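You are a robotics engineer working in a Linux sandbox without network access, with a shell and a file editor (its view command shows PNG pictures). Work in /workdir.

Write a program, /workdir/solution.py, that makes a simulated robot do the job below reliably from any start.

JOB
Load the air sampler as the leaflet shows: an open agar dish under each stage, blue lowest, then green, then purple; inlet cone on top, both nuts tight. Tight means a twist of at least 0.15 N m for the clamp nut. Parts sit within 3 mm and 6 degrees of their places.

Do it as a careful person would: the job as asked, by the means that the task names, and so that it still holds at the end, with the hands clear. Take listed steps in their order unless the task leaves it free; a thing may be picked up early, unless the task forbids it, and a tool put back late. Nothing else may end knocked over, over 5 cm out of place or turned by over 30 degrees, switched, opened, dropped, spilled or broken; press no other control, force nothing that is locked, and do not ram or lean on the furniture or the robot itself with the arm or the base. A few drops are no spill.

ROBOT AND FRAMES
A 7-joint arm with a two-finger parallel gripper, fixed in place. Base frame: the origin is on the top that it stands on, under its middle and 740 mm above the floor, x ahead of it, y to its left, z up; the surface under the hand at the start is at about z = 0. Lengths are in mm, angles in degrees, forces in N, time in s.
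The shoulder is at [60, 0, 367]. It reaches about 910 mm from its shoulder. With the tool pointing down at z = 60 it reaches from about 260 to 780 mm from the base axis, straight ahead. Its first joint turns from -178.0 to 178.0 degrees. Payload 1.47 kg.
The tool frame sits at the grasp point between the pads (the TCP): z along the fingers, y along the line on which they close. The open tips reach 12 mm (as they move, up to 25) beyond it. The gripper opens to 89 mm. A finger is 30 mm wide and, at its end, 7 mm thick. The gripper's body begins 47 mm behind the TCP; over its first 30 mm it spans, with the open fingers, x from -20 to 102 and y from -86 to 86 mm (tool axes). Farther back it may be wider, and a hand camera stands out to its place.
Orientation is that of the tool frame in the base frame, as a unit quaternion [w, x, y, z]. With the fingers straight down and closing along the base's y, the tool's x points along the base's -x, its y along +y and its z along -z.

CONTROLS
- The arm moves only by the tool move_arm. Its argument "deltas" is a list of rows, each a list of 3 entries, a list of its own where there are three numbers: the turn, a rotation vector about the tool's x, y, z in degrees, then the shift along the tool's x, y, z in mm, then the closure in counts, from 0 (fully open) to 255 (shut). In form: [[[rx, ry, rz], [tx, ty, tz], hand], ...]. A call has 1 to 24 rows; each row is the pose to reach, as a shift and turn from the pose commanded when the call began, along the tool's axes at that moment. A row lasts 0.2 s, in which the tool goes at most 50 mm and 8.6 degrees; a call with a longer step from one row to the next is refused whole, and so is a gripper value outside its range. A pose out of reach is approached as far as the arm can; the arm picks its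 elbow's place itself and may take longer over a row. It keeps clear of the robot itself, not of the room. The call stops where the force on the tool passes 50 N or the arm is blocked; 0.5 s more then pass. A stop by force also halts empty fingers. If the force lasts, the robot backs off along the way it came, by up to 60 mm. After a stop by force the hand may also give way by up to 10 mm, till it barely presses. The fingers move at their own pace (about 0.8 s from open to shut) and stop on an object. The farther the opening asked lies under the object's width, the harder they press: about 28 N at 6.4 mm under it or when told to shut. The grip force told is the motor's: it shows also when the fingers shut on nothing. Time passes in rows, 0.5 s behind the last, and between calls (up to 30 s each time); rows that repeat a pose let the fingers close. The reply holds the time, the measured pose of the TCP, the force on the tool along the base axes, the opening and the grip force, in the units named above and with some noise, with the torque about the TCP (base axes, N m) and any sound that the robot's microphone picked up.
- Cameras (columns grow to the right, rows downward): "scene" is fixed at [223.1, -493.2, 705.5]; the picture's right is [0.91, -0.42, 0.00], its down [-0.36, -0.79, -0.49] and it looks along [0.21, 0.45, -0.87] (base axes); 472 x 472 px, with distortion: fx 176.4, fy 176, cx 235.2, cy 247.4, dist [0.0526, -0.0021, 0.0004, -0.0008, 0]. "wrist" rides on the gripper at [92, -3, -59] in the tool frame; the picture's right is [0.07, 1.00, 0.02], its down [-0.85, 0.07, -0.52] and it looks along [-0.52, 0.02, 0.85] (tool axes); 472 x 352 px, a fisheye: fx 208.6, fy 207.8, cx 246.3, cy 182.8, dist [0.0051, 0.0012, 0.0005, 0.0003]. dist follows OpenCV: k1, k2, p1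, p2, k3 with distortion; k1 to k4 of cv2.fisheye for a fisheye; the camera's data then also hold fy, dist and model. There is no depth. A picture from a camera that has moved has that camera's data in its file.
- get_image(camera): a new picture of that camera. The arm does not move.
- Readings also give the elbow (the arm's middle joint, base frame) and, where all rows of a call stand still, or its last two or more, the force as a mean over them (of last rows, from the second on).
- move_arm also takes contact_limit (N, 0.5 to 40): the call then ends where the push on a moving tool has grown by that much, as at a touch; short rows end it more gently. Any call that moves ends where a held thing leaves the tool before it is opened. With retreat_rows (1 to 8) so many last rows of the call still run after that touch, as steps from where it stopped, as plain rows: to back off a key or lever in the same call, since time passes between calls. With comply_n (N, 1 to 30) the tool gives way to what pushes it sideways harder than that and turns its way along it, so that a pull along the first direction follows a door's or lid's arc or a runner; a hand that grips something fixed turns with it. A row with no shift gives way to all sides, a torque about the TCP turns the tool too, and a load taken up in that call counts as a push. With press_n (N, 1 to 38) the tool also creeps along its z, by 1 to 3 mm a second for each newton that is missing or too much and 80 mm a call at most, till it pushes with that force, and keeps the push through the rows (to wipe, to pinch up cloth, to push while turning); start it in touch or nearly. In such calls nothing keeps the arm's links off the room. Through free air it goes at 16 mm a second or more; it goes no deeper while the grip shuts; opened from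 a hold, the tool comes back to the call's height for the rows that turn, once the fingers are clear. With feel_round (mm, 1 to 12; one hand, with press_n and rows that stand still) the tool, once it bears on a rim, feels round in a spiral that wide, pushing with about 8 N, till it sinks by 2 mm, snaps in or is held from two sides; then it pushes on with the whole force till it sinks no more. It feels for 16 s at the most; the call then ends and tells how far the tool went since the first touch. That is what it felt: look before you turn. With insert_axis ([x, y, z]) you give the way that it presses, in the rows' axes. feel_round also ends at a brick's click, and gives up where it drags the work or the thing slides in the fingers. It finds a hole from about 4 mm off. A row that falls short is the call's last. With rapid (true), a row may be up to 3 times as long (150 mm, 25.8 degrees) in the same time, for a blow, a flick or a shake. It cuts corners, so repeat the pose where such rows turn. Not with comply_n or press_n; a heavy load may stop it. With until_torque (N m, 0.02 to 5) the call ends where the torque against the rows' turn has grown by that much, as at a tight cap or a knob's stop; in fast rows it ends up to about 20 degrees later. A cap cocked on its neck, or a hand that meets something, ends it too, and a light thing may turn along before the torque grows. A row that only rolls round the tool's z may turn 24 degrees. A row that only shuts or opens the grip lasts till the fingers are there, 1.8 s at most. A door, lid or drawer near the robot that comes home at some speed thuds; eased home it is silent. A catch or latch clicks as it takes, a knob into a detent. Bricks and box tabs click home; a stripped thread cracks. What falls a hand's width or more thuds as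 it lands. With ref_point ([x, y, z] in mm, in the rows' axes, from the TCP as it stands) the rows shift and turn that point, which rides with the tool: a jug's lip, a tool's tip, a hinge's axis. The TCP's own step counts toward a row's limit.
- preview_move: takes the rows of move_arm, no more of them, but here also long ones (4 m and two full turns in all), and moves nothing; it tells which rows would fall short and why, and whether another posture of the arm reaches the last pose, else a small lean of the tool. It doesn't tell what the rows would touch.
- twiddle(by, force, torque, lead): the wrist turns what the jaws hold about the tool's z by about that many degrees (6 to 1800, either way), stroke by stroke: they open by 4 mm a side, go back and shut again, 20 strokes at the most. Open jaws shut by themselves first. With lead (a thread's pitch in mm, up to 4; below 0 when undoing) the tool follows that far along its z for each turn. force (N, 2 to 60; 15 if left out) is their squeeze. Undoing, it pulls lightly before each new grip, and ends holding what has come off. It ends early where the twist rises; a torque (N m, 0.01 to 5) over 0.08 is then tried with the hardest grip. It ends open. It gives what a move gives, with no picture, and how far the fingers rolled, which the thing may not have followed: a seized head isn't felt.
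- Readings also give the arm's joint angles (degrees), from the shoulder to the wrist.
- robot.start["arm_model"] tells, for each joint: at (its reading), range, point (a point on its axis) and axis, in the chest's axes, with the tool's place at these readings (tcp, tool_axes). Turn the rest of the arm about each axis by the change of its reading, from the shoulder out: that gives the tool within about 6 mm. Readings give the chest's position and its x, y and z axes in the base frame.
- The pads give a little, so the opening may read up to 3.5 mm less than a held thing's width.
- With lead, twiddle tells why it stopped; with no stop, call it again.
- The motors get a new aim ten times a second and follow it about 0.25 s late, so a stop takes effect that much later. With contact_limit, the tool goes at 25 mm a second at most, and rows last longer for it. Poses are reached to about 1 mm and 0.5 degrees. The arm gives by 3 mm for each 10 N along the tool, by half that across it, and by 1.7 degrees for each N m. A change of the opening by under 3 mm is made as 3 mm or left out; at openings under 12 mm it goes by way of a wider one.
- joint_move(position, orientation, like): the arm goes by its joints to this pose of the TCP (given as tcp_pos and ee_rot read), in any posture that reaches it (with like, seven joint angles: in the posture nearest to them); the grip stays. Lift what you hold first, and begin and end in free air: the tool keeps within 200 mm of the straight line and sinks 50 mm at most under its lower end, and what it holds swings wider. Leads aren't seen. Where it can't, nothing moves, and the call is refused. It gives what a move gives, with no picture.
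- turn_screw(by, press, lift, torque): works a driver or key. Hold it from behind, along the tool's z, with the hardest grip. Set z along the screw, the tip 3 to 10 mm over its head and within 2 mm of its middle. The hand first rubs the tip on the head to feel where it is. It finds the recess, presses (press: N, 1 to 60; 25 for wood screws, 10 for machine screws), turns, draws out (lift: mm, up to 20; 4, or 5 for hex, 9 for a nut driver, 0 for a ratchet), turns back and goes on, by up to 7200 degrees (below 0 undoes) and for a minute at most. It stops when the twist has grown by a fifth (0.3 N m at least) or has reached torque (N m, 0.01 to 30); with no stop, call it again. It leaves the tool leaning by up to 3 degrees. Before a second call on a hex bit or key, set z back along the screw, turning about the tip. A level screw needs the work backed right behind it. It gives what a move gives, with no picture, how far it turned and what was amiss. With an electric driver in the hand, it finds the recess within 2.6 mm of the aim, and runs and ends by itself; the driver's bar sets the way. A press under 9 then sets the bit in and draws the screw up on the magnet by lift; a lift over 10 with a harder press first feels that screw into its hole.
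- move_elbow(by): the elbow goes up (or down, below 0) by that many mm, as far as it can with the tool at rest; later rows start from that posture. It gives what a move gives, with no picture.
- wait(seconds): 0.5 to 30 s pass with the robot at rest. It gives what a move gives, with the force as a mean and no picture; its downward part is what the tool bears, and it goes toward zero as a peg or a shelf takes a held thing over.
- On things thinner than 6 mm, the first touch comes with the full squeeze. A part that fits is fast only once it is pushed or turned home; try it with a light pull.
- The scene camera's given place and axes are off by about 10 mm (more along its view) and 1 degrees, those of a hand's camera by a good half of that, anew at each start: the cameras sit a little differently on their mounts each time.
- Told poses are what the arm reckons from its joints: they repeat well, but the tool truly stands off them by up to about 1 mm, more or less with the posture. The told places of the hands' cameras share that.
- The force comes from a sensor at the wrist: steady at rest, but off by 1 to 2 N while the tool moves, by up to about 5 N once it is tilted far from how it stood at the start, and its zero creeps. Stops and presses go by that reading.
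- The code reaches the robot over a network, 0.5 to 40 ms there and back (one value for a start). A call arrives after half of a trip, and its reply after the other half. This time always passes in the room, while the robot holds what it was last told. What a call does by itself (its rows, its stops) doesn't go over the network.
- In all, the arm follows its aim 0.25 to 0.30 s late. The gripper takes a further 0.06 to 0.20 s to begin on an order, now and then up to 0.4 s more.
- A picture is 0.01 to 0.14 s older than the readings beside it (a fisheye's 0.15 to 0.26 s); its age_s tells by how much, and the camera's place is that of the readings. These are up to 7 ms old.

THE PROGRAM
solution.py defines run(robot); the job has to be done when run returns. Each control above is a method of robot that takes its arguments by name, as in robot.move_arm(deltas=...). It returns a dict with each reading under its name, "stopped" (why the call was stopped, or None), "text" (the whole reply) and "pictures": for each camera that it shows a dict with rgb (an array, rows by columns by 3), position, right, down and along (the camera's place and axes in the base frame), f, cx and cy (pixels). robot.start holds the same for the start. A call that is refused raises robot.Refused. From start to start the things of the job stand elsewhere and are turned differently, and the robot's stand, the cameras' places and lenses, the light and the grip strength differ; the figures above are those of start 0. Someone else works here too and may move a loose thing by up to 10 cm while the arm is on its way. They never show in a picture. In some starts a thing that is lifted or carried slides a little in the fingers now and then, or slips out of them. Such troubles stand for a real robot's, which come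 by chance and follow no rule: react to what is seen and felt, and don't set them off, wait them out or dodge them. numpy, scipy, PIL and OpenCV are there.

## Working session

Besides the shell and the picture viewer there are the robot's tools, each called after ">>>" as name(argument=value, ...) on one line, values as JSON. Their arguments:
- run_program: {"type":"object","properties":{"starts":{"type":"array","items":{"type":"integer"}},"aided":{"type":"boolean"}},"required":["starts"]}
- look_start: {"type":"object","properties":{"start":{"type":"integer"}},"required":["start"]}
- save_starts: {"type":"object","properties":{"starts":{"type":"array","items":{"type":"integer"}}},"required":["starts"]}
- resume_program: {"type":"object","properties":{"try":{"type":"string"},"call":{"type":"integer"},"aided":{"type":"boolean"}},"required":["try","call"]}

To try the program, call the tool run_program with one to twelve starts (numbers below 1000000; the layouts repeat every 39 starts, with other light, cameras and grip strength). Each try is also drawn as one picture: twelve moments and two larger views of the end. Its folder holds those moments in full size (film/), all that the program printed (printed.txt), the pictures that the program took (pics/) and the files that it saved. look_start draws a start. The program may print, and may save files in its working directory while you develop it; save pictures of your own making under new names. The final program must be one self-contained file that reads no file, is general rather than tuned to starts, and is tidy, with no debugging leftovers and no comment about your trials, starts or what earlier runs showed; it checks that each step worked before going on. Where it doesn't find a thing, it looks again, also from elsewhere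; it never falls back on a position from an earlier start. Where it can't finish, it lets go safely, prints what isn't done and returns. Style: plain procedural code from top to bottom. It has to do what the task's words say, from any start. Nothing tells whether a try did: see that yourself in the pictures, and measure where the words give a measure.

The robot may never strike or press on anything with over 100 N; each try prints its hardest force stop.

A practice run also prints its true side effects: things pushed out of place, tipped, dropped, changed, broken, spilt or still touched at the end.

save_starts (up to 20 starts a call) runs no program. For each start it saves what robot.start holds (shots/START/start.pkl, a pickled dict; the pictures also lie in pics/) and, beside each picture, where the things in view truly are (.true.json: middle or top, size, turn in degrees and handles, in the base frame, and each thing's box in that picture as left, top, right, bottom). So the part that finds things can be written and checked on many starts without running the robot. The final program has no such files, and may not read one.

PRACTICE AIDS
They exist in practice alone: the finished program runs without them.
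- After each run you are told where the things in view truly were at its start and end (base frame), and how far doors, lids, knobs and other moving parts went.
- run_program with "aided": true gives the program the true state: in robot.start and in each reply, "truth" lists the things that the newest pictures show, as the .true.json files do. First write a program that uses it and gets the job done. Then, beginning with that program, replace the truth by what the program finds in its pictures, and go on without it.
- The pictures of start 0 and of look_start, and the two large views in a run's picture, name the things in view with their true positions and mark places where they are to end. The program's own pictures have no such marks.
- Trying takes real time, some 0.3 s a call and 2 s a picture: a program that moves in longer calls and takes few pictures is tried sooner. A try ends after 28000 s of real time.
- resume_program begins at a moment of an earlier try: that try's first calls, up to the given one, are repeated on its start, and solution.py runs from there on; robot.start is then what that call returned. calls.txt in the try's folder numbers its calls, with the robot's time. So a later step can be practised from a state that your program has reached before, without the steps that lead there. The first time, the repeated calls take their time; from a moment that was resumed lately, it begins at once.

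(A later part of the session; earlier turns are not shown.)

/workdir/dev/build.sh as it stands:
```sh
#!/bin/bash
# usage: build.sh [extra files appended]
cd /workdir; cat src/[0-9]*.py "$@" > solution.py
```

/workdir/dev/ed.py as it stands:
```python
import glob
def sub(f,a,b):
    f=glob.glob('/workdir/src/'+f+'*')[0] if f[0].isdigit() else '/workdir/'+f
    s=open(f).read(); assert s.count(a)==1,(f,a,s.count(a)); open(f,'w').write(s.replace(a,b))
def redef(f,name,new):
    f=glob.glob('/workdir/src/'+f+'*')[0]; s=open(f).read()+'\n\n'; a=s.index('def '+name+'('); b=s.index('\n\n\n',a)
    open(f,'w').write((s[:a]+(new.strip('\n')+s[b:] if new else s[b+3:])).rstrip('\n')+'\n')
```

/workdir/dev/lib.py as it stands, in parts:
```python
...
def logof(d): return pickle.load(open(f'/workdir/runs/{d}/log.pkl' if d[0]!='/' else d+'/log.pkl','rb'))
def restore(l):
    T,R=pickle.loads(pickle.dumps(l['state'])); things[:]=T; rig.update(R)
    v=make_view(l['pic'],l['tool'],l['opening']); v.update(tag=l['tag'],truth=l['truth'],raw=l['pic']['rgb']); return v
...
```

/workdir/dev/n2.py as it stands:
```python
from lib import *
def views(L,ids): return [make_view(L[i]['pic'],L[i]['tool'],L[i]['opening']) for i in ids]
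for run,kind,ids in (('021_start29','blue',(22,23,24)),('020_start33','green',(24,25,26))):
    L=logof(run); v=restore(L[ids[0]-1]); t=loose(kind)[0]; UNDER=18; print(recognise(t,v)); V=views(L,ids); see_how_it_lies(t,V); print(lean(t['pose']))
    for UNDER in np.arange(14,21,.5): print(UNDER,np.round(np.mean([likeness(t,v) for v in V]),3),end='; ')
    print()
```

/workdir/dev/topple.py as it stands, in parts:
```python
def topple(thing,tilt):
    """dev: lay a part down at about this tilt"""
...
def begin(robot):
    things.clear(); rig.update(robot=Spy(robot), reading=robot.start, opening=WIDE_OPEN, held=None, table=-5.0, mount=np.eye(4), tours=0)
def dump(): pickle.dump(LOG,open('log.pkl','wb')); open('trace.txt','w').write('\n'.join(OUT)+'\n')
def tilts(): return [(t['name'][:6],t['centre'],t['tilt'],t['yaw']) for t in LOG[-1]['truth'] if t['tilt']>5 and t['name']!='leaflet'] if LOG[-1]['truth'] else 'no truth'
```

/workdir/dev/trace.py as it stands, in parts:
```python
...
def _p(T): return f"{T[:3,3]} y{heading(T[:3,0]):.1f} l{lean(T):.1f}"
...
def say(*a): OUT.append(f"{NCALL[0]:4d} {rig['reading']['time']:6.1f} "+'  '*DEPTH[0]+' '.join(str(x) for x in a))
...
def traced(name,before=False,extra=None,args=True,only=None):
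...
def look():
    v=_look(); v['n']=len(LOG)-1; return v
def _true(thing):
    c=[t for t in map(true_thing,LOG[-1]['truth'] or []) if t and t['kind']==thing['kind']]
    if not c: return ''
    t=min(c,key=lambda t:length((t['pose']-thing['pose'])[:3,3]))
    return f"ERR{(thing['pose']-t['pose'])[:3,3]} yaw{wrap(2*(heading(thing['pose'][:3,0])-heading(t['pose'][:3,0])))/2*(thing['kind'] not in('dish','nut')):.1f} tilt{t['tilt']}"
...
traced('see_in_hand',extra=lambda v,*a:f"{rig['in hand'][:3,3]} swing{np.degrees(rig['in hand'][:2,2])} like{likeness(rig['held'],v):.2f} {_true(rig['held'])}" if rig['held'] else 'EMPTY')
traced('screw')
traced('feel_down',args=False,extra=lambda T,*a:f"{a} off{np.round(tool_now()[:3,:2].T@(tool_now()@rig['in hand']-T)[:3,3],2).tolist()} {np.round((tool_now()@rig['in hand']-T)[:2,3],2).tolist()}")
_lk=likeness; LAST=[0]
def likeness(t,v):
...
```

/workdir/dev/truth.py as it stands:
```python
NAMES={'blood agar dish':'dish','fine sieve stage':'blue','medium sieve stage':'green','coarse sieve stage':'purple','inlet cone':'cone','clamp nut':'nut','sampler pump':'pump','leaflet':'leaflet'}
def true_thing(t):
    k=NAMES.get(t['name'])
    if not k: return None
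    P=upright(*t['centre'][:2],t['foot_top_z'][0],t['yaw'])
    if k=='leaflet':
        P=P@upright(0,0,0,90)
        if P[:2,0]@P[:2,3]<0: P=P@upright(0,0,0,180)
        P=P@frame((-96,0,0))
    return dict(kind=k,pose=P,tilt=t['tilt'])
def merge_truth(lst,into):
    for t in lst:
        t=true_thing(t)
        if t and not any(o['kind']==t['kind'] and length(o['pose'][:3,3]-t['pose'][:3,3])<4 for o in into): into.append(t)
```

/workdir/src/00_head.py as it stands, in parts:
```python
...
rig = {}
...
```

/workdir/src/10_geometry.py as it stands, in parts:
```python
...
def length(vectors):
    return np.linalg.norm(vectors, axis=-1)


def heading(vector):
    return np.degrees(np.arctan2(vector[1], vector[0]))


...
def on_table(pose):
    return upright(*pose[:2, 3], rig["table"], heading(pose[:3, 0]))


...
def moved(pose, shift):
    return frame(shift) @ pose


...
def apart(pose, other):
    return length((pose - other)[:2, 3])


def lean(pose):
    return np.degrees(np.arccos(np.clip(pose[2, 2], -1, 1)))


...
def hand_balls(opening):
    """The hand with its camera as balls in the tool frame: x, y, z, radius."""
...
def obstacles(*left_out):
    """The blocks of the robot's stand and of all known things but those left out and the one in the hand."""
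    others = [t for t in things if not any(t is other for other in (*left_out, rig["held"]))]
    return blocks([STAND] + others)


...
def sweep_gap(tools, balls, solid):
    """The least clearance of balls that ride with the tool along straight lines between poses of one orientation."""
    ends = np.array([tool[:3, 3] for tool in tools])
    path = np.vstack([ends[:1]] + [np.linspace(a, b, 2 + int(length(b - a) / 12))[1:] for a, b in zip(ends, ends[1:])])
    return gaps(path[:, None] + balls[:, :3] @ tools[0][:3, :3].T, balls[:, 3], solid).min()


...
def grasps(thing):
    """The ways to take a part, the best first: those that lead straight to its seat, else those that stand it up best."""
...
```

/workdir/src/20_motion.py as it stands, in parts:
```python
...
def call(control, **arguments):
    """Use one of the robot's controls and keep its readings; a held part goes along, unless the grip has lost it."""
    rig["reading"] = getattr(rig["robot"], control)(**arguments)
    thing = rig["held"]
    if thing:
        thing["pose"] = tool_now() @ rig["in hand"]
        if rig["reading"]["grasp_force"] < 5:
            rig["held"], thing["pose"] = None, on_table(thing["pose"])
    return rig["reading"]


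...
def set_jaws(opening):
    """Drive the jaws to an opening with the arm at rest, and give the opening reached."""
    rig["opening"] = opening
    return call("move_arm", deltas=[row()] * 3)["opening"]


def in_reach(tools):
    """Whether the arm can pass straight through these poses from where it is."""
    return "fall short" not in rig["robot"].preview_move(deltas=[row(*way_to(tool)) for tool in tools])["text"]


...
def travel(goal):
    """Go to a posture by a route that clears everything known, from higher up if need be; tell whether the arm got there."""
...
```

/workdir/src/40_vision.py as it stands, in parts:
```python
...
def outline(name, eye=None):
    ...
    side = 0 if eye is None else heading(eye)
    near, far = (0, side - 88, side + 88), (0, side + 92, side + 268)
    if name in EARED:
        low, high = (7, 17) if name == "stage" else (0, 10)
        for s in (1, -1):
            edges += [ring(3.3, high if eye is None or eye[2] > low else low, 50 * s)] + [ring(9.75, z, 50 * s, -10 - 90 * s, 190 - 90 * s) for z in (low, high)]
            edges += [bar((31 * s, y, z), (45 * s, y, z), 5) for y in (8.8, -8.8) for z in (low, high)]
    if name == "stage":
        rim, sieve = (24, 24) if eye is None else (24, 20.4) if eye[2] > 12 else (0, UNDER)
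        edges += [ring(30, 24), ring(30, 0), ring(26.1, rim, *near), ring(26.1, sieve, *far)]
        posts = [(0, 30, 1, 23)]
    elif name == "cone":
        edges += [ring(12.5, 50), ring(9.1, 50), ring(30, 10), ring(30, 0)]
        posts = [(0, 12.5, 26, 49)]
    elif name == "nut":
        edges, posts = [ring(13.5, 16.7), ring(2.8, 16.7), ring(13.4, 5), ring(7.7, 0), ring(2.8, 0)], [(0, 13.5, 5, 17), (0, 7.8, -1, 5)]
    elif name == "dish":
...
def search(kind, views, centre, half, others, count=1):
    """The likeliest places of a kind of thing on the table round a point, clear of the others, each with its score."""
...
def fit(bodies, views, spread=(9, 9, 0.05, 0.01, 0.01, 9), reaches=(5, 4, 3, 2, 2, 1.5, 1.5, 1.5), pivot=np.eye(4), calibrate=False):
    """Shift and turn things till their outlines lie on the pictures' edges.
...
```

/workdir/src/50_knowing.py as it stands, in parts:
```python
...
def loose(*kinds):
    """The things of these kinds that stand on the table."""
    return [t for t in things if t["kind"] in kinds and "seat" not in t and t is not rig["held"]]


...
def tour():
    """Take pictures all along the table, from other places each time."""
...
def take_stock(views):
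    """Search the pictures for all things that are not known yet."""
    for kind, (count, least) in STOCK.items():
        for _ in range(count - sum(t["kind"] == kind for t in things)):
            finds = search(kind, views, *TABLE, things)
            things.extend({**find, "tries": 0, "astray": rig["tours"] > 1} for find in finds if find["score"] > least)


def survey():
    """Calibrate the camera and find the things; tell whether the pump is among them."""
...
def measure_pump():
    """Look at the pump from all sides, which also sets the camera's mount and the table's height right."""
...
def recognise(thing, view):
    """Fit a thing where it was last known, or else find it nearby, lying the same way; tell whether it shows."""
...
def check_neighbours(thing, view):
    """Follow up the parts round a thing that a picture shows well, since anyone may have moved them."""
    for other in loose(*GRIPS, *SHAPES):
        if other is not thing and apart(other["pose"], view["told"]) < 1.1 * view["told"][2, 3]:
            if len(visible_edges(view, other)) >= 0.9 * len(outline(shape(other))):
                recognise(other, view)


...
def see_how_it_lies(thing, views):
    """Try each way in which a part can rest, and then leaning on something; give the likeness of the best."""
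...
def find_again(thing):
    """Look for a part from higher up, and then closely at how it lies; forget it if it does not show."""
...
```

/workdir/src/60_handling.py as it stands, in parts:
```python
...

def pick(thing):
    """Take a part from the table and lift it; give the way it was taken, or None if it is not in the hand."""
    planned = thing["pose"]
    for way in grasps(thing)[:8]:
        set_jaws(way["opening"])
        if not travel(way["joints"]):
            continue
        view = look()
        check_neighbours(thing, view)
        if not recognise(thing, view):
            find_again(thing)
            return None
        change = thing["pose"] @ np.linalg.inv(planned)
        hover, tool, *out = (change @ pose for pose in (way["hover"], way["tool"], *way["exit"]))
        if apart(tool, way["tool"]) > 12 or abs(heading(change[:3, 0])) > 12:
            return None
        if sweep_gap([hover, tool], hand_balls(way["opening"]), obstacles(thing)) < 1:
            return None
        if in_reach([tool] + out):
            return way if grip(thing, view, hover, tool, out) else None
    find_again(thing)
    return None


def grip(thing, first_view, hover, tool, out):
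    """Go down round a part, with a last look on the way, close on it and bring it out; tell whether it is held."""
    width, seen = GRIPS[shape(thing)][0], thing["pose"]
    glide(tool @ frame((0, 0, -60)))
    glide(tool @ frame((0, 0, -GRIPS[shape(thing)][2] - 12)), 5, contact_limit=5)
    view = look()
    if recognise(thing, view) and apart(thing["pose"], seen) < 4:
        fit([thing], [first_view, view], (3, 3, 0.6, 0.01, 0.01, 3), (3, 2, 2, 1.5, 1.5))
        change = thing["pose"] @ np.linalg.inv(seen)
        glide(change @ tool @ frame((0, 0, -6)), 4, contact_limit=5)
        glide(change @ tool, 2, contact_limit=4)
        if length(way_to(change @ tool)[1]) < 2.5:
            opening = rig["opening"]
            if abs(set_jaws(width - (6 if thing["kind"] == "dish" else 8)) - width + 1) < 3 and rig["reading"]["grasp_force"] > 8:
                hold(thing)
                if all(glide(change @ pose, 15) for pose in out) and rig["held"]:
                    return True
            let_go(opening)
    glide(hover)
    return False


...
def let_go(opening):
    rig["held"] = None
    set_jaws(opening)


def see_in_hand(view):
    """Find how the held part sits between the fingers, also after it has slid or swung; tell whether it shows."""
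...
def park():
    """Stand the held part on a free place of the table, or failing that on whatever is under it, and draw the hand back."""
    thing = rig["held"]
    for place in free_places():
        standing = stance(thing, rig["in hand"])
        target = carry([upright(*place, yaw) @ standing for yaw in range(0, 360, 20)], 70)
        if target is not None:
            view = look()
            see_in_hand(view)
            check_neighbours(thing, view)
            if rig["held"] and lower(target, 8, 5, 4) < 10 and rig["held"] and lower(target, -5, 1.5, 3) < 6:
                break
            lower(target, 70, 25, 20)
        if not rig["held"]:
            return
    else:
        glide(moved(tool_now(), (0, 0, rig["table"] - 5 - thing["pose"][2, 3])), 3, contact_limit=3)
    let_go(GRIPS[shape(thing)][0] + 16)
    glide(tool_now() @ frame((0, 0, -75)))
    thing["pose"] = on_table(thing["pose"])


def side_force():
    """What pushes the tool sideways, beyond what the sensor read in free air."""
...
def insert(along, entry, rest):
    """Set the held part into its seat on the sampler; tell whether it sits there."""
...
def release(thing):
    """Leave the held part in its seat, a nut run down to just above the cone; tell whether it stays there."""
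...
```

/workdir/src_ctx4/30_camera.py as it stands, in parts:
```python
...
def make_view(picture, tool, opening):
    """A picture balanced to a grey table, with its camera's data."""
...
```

```bash
cd /workdir/dev && sed -i 's/^from lib import \*/from lib import *\nimport lib/; s/UNDER/lib.UNDER/g' n2.py && python3 n2.py
```

```text
True
179.99882790279588
14.0 0.767; 14.5 0.783; 15.0 0.794; 15.5 0.799; 16.0 0.802; 16.5 0.802; 17.0 0.8; 17.5 0.797; 18.0 0.791; 18.5 0.781; 19.0 0.768; 19.5 0.756; 20.0 0.747; 20.5 0.741; 
True
179.999879505948
14.0 0.802; 14.5 0.807; 15.0 0.809; 15.5 0.811; 16.0 0.812; 16.5 0.813; 17.0 0.813; 17.5 0.814; 18.0 0.813; 18.5 0.812; 19.0 0.811; 19.5 0.81; 20.0 0.807; 20.5 0.805; 
```

```bash
cd /workdir/dev && sed -i 's/(0, UNDER)/(0, 17)/' ../src/40_vision.py && cat > n3.py <<'E'
from lib import *
import lib
def views(L,ids): return [make_view(L[i]['pic'],L[i]['tool'],L[i]['opening']) for i in ids]
f0=lib.fit_on_table; S=[]
def f(t,V): r=f0(t,V); S.append((round(lean(t['pose'])),r)); return r
lib.fit_on_table=f
for run,kind,top,ids,near in (('021_start29','blue',21,(22,23,24),None),('020_start33','green',23,(24,25,26),None),('020_start33','green',23,(23,),None),('020_start33','cone',35,(36,37,38),None),
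  ('020_start33','purple',23,(24,25,26),None),('020_start33','purple',27,(27,28),None),('020_start33','blue',15,(15,16),None),
  ('022_start33','nut',19,(20,21,22),(264,435)),('022_start33','nut',19,(20,),(264,435)),('022_start33','nut',19,(19,),(264,435)),('022_start33','nut',29,(30,31,32),(247,-215)),('022_start33','nut',29,(30,),(247,-215)),
  ('020_start33','nut',56,(56,),(528,44)),('020_start33','nut',85,(85,),(357,522)),('020_start29','nut',51,(51,),(400,400)),('017_start23','green',36,(36,37),None)):
    L=logof(run); v=restore(L[top]); t=min(loose(kind),key=lambda t:length(t['pose'][:2,3]-(near or (0,0))))
    t['pose']=moved(on_table(t['pose']),(30,30,0)); c=search(kind,[v],t['pose'][:2,3],190,[o for o in things if o is not t],2)
    S.clear(); r=recognise(t,v); print(run,kind,ids,r,t['pose'][:2,3].round(),'search',[round(float(x['score']),2) for x in c],'like',round(max(s for _,s in S),2),end=' | '); S.clear()
    t0=time.time(); b=see_how_it_lies(t,views(L,ids)); print({k:round(float(max(s for a,s in S if a==k)),2) for k in dict(S)},round(b,2),round(lean(t['pose']),1),t['pose'][:3,3].round(1),round(time.time()-t0,1))
E
python3 n3.py
```

```text
021_start29 blue (22, 23, 24) True [ 244. -335.] search [1.29, 0.25] like 0.86 | {0: 0.72, 180: 0.8} 0.8 180.0 [ 244.4 -334.5   19.6] 0.7
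020_start33 green (24, 25, 26) True [ 401. -146.] search [1.23, 0.25] like 0.81 | {0: 0.78, 180: 0.81} 0.81 180.0 [ 400.4 -146.3   23. ] 1.0
020_start33 green (23,) True [ 401. -146.] search [1.23, 0.25] like 0.81 | {0: 0.81, 180: 0.82} 0.82 180.0 [ 400.7 -146.4   23. ] 0.2
020_start33 cone (36, 37, 38) True [472.  63.] search [1.02, 0.64] like 0.41 | {0: 0.32} 0.66 14.0 [469.9  70.7   6.9] 0.8
020_start33 purple (24, 25, 26) True [277. -43.] search [0.93, 0.46] like 0.73 | {0: 0.75, 180: 0.65} 0.75 0.0 [276.6 -42.5  -1. ] 1.5
020_start33 purple (27, 28) True [277. -42.] search [1.13, 0.29] like 0.81 | {0: 0.8, 180: 0.69} 0.8 0.0 [276.9 -42.   -1. ] 0.6
020_start33 blue (15, 16) True [  78. -253.] search [1.19, 0.38] like 0.82 | {0: 0.82, 180: 0.71} 0.82 0.0 [  78.3 -252.5   -0.9] 0.4
022_start33 nut (20, 21, 22) True [266. 439.] search [1.17, 0.53] like 0.51 | {0: 0.36, 45: 0.41, 90: 0.59, 180: 0.19} 0.59 90.0 [260.  427.5  12.6] 2.7
022_start33 nut (20,) True [266. 439.] search [1.17, 0.53] like 0.51 | {0: 0.52, 45: 0.65, 90: 0.76, 180: 0.23} 0.76 90.0 [260.2 427.9  12.7] 1.0
022_start33 nut (19,) True [266. 439.] search [1.17, 0.53] like 0.51 | {0: 0.51, 45: 0.5, 90: 0.48, 180: 0.45} 0.51 0.0 [265.9 438.6  -0.8] 1.3
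022_start33 nut (30, 31, 32) True [ 247. -215.] search [1.07, 0.76] like 0.75 | {0: 0.82, 45: 0.39, 90: 0.28, 180: 0.37} 0.82 0.0 [ 246.7 -215.    -0.8] 3.8
022_start33 nut (30,) True [ 247. -215.] search [1.07, 0.76] like 0.75 | {0: 0.84, 45: 0.69, 90: 0.46, 180: 0.5} 0.84 0.0 [ 246.4 -214.7   -0.8] 1.1
020_start33 nut (56,) True [528.  44.] search [1.27, 0.98] like 0.64 | {0: 0.64, 45: 0.66, 90: 0.48, 180: 0.5} 0.66 45.0 [534.6  43.1   5.1] 1.1
020_start33 nut (85,) True [149. 707.] search [0.95, 0.74] like 0.54 | {0: 0.53, 45: 0.54, 90: 0.39, 180: 0.41} 0.54 45.0 [153.1 712.6   5.1] 0.7
020_start29 nut (51,) True [526. 195.] search [1.02, 0.4] like 0.53 | {0: 0.52, 45: 0.56, 90: 0.39, 180: 0.41} 0.56 45.0 [529.9 187.8   1.6] 0.9
017_start23 green (36, 37) True [ 330. -319.] search [1.08, 0.44] like 0.74 | {0: 0.74, 180: 0.77} 0.77 180.0 [ 330.5 -318.8   16.1] 0.7
```

```bash
cd /workdir/dev && python3 - <<'E'
from ed import *
sub('20','''            rig["held"], thing["pose"] = None, on_table(thing["pose"])
''','''            rig["held"] = None
            thing.update(pose=on_table(thing["pose"]), astray=True)
''')
redef('60','pick','''
def pick(thing):
    """Take a part from the table and lift it; give the way it was taken, or None if it is not in the hand."""
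    planned = thing["pose"]
    for way in grasps(thing)[:8]:
        set_jaws(way["opening"])
        if not travel(way["joints"]):
            continue
        view = look()
        check_neighbours(thing, view)
        if not recognise(thing, view):
            break
        change = thing["pose"] @ np.linalg.inv(planned)
        hover, tool, *out = (change @ pose for pose in (way["hover"], way["tool"], *way["exit"]))
        if apart(tool, way["tool"]) > 12 or abs(heading(change[:3, 0])) > 12:
            return None
        if sweep_gap([hover, tool], hand_balls(way["opening"]), obstacles(thing)) < 1:
            return None
        if in_reach([tool] + out):
            return way if grip(thing, view, hover, tool, out) else None
    thing["astray"] = True
    return None
''')
sub('60','''    thing["pose"] = on_table(thing["pose"])


def side_force''','''    thing.update(astray=lean(thing["pose"]) > 4 or thing["pose"][2, 3] > rig["table"] + 4, pose=on_table(thing["pose"]))


def side_force''')
sub('60','''        fit([thing], [first_view, view], (3, 3, 0.6, 0.01, 0.01, 3), (3, 2, 2, 1.5, 1.5))
''','''        fit([thing], [first_view, view], (3, 3, 0.6, 0.01, 0.01, 3), (3, 2, 2, 1.5, 1.5), np.linalg.inv(seen) @ on_table(seen))
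''')
redef('70','load','''
def next_part(kind):
    """The handiest loose part of a kind, or None; parts that are missing or have gone astray are looked for first."""
    if not loose(kind):
        take_stock(tour())
    for thing in loose(kind):
        if thing["astray"]:
            find_again(thing)
    return min(loose(kind), key=lambda t: 200 * t["tries"] + apart(t["pose"], loose("pump")[0]["pose"]), default=None)


def load(kind, along, entry, rest):
    """Fetch a part of this kind and fit it to the sampler; tell whether that worked."""
    for _ in range(15):
        thing = next_part(kind)
        if not thing:
            continue
        way = pick(thing)
        if way:
            see_in_hand(look())
            if rig["held"] and way["direct"] and insert(along, entry, rest) and (not rig["held"] or release(thing)):
                return True
            if rig["held"]:
                park()
            if not way["direct"]:
                continue
            measure_pump()
        thing["astray"] |= bool(way or thing["tries"])
        thing["tries"] += 1
    return False
''')
sub('dev/trace.py','''traced('screw')''','''traced('screw')
traced('see_how_it_lies',extra=lambda t,v:f"{_p(t['pose'])} {_true(t)}")
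traced('grasps',extra=lambda t:'')''')
E
cat > e7.py <<'E'

def run(robot):
    begin(robot)
    def fake(*a):
        t=rig['held']; say('WOULD INSERT',t['kind'],tilts()); print('righted',t['kind'],round(rig['reading']['time']),tilts()); park(); return True
    globals()['insert']=fake
    try:
        survey()
        n=loose('nut')[0]; loose('nut')[1]['tries']=50
        for thing,steps in ((n,(90,)),(n,(90,180)),(loose('green')[0],(180,)),(loose('purple')[0],(180,))):
            for s in steps:
                if topple(thing,s): find_again(thing); print('toppled',thing['kind'],round(lean(thing['pose'])),round(rig['reading']['time']),tilts())
            thing['tries']=0
            if not load(thing['kind'],0,0,0): print('FAILED',thing['kind'])
    finally: dump()
E
./build.sh dev/truth.py dev/trace.py dev/topple.py dev/e7.py
```

```text
(no output)
```

>>> run_program(starts=[33,20,26], aided=true)

```text
start 33: the program ran to its end; ended at 629 s after 440 calls; force stops 0; side effects: none; picture: runs/023_start33/film.png
truly, at the start (base frame, mm): blood agar dish middle [204.0, 232.0, 6.0], turned 22.0 degrees; fine sieve stage middle [78.0, -252.0, 11.0], turned 139.0 degrees; blood agar dish middle [452.0, 105.0, 6.0], turned -95.0 degrees; medium sieve stage middle [410.0, -102.0, 11.0], turned -152.0 degrees; blood agar dish middle [359.0, 329.0, 6.0], turned 88.0 degrees; coarse sieve stage middle [277.0, -42.0, 11.0], turned -112.0 degrees; inlet cone middle [413.0, -297.0, 24.0], turned 123.0 degrees; clamp nut middle [292.0, 309.0, 8.0], turned -58.0 degrees; clamp nut middle [276.0, 574.0, 8.0], turned 144.0 degrees; sampler pump middle [337.0, 126.0, 77.0], turned -103.0 degrees
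truly, at the end (base frame, mm): blood agar dish middle [204.0, 232.0, 6.0], turned 22.0 degrees; fine sieve stage middle [78.0, -252.0, 11.0], turned 139.0 degrees; blood agar dish middle [452.0, 105.0, 6.0], turned -95.0 degrees; medium sieve stage middle [416.0, -102.0, 11.0], turned 160.0 degrees; blood agar dish middle [359.0, 329.0, 6.0], turned 88.0 degrees; coarse sieve stage middle [282.0, -187.0, 11.0], turned -41.0 degrees; inlet cone middle [413.0, -297.0, 24.0], turned 123.0 degrees; clamp nut middle [267.0, 445.0, 8.0], turned 83.0 degrees; clamp nut middle [276.0, 574.0, 8.0], turned 144.0 degrees; sampler pump middle [337.0, 126.0, 77.0], turned -103.0 degrees; leaflet middle [630.0, 108.0, 132.0], turned -87.0 degrees
toppled nut 90 141 [('clamp ', [264.0, 434.0, 12.0], 90, 152.0)]
righted nut 213 []
toppled nut 90 282 [('clamp ', [273.0, 452.0, 12.0], 90, 152.0)]
righted nut 374 []
righted green 456 []
toppled purple 180 527 no truth
righted purple 613 []

start 20: the program ran to its end; ended at 821 s after 589 calls; force stops 0; side effects: none; picture: runs/023_start20/film.png
truly, at the start (base frame, mm): blood agar dish middle [283.0, 35.0, -1.0], turned -43.0 degrees; fine sieve stage middle [62.0, -202.0, 4.0], turned -167.0 degrees; blood agar dish middle [381.0, -14.0, -1.0], turned -95.0 degrees; medium sieve stage middle [371.0, -112.0, 4.0], turned 92.0 degrees; blood agar dish middle [376.0, 218.0, -1.0], turned -71.0 degrees; coarse sieve stage middle [249.0, -347.0, 4.0], turned -117.0 degrees; inlet cone middle [130.0, -430.0, 17.0], turned 50.0 degrees; clamp nut middle [468.0, 162.0, 1.0], turned 179.0 degrees; clamp nut middle [407.0, 68.0, 1.0], turned -11.0 degrees; reagent jar cap middle [658.0, 413.0, 90.0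], turned -112.0 degrees; reagent jar middle [658.0, 413.0, 44.0], turned -112.0 degrees
truly, at the end (base frame, mm): blood agar dish middle [283.0, 35.0, -1.0], turned -43.0 degrees; fine sieve stage middle [62.0, -202.0, 4.0], turned -167.0 degrees; blood agar dish middle [381.0, -14.0, -1.0], turned -95.0 degrees; medium sieve stage middle [135.0, -301.0, 4.0], turned 100.0 degrees; blood agar dish middle [376.0, 218.0, -1.0], turned -71.0 degrees; coarse sieve stage middle [246.0, -297.0, 4.0], turned -60.0 degrees; inlet cone middle [130.0, -430.0, 17.0], turned 50.0 degrees; clamp nut middle [313.0, 141.0, 1.0], turned 43.0 degrees; clamp nut middle [407.0, 68.0, 1.0], turned -11.0 degrees; sampler pump middle [260.0, -129.0, 70.0], turned -100.0 degrees; leaflet middle [567.0, -138.0, 125.0], turned -103.0 degrees
toppled nut 90 146 [('clamp ', [321.0, 144.0, 5.0], 90, -50.0)]
righted nut 206 []
toppled nut 90 276 [('clamp ', [317.0, 150.0, 5.0], 90, -50.0)]
toppled nut 90 354 [('clamp ', [321.0, 140.0, 5.0], 90, -89.0)]
righted nut 417 []
toppled green 180 487 [('medium', [164.0, -329.0, 4.0], 180, 105.0)]
righted green 628 []
toppled purple 180 714 [('coarse', [282.0, -333.0, 4.0], 180, -67.0)]
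righted purple 805 []

start 26: the program ran to its end; ended at 889 s after 631 calls; force stops 8, the hardest at 80 N; side effects: none; picture: runs/023_start26/film.png
truly, at the start (base frame, mm): blood agar dish middle [89.0, 549.0, 5.0], turned -175.0 degrees; fine sieve stage middle [326.0, 246.0, 10.0], turned 11.0 degrees; blood agar dish middle [293.0, 570.0, 5.0], turned -153.0 degrees; medium sieve stage middle [240.0, -51.0, 10.0], turned 84.0 degrees; blood agar dish middle [260.0, 657.0, 5.0], turned -80.0 degrees; coarse sieve stage middle [141.0, 282.0, 10.0], turned 101.0 degrees; inlet cone middle [426.0, 111.0, 23.0], turned 157.0 degrees; clamp nut middle [370.0, 318.0, 7.0], turned -176.0 degrees; clamp nut middle [113.0, 628.0, 7.0], turned -15.0 degrees; leaflet middle [531.0, 489.0, 131.0], turned -81.0 degrees; sampler pump middle [257.0, 388.0, 77.0], turned -44.0 degrees
truly, at the end (base frame, mm): blood agar dish middle [89.0, 549.0, 5.0], turned -175.0 degrees; fine sieve stage middle [324.0, 256.0, 10.0], turned 11.0 degrees; blood agar dish middle [293.0, 570.0, 5.0], turned -153.0 degrees; medium sieve stage middle [306.0, 155.0, 10.0], turned -140.0 degrees; blood agar dish middle [260.0, 657.0, 5.0], turned -80.0 degrees; coarse sieve stage middle [81.0, 310.0, 10.0], turned 80.0 degrees; inlet cone middle [429.0, 110.0, 23.0], turned 157.0 degrees; clamp nut middle [370.0, 318.0, 7.0], turned -176.0 degrees; clamp nut middle [183.0, 536.0, 7.0], turned -9.0 degrees; sampler pump middle [257.0, 388.0, 77.0], turned -44.0 degrees
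toppled nut 90 140 [('clamp ', [186.0, 542.0, 11.0], 90, 10.0)]
righted nut 245 []
toppled nut 90 309 [('clamp ', [192.0, 538.0, 11.0], 90, -50.0)]
righted nut 485 []
toppled green 180 556 [('medium', [338.0, 190.0, 10.0], 180, -130.0)]
righted green 715 []
toppled purple 180 791 [('coarse', [81.0, 357.0, 10.0], 180, 113.0)]
righted purple 873 []
```

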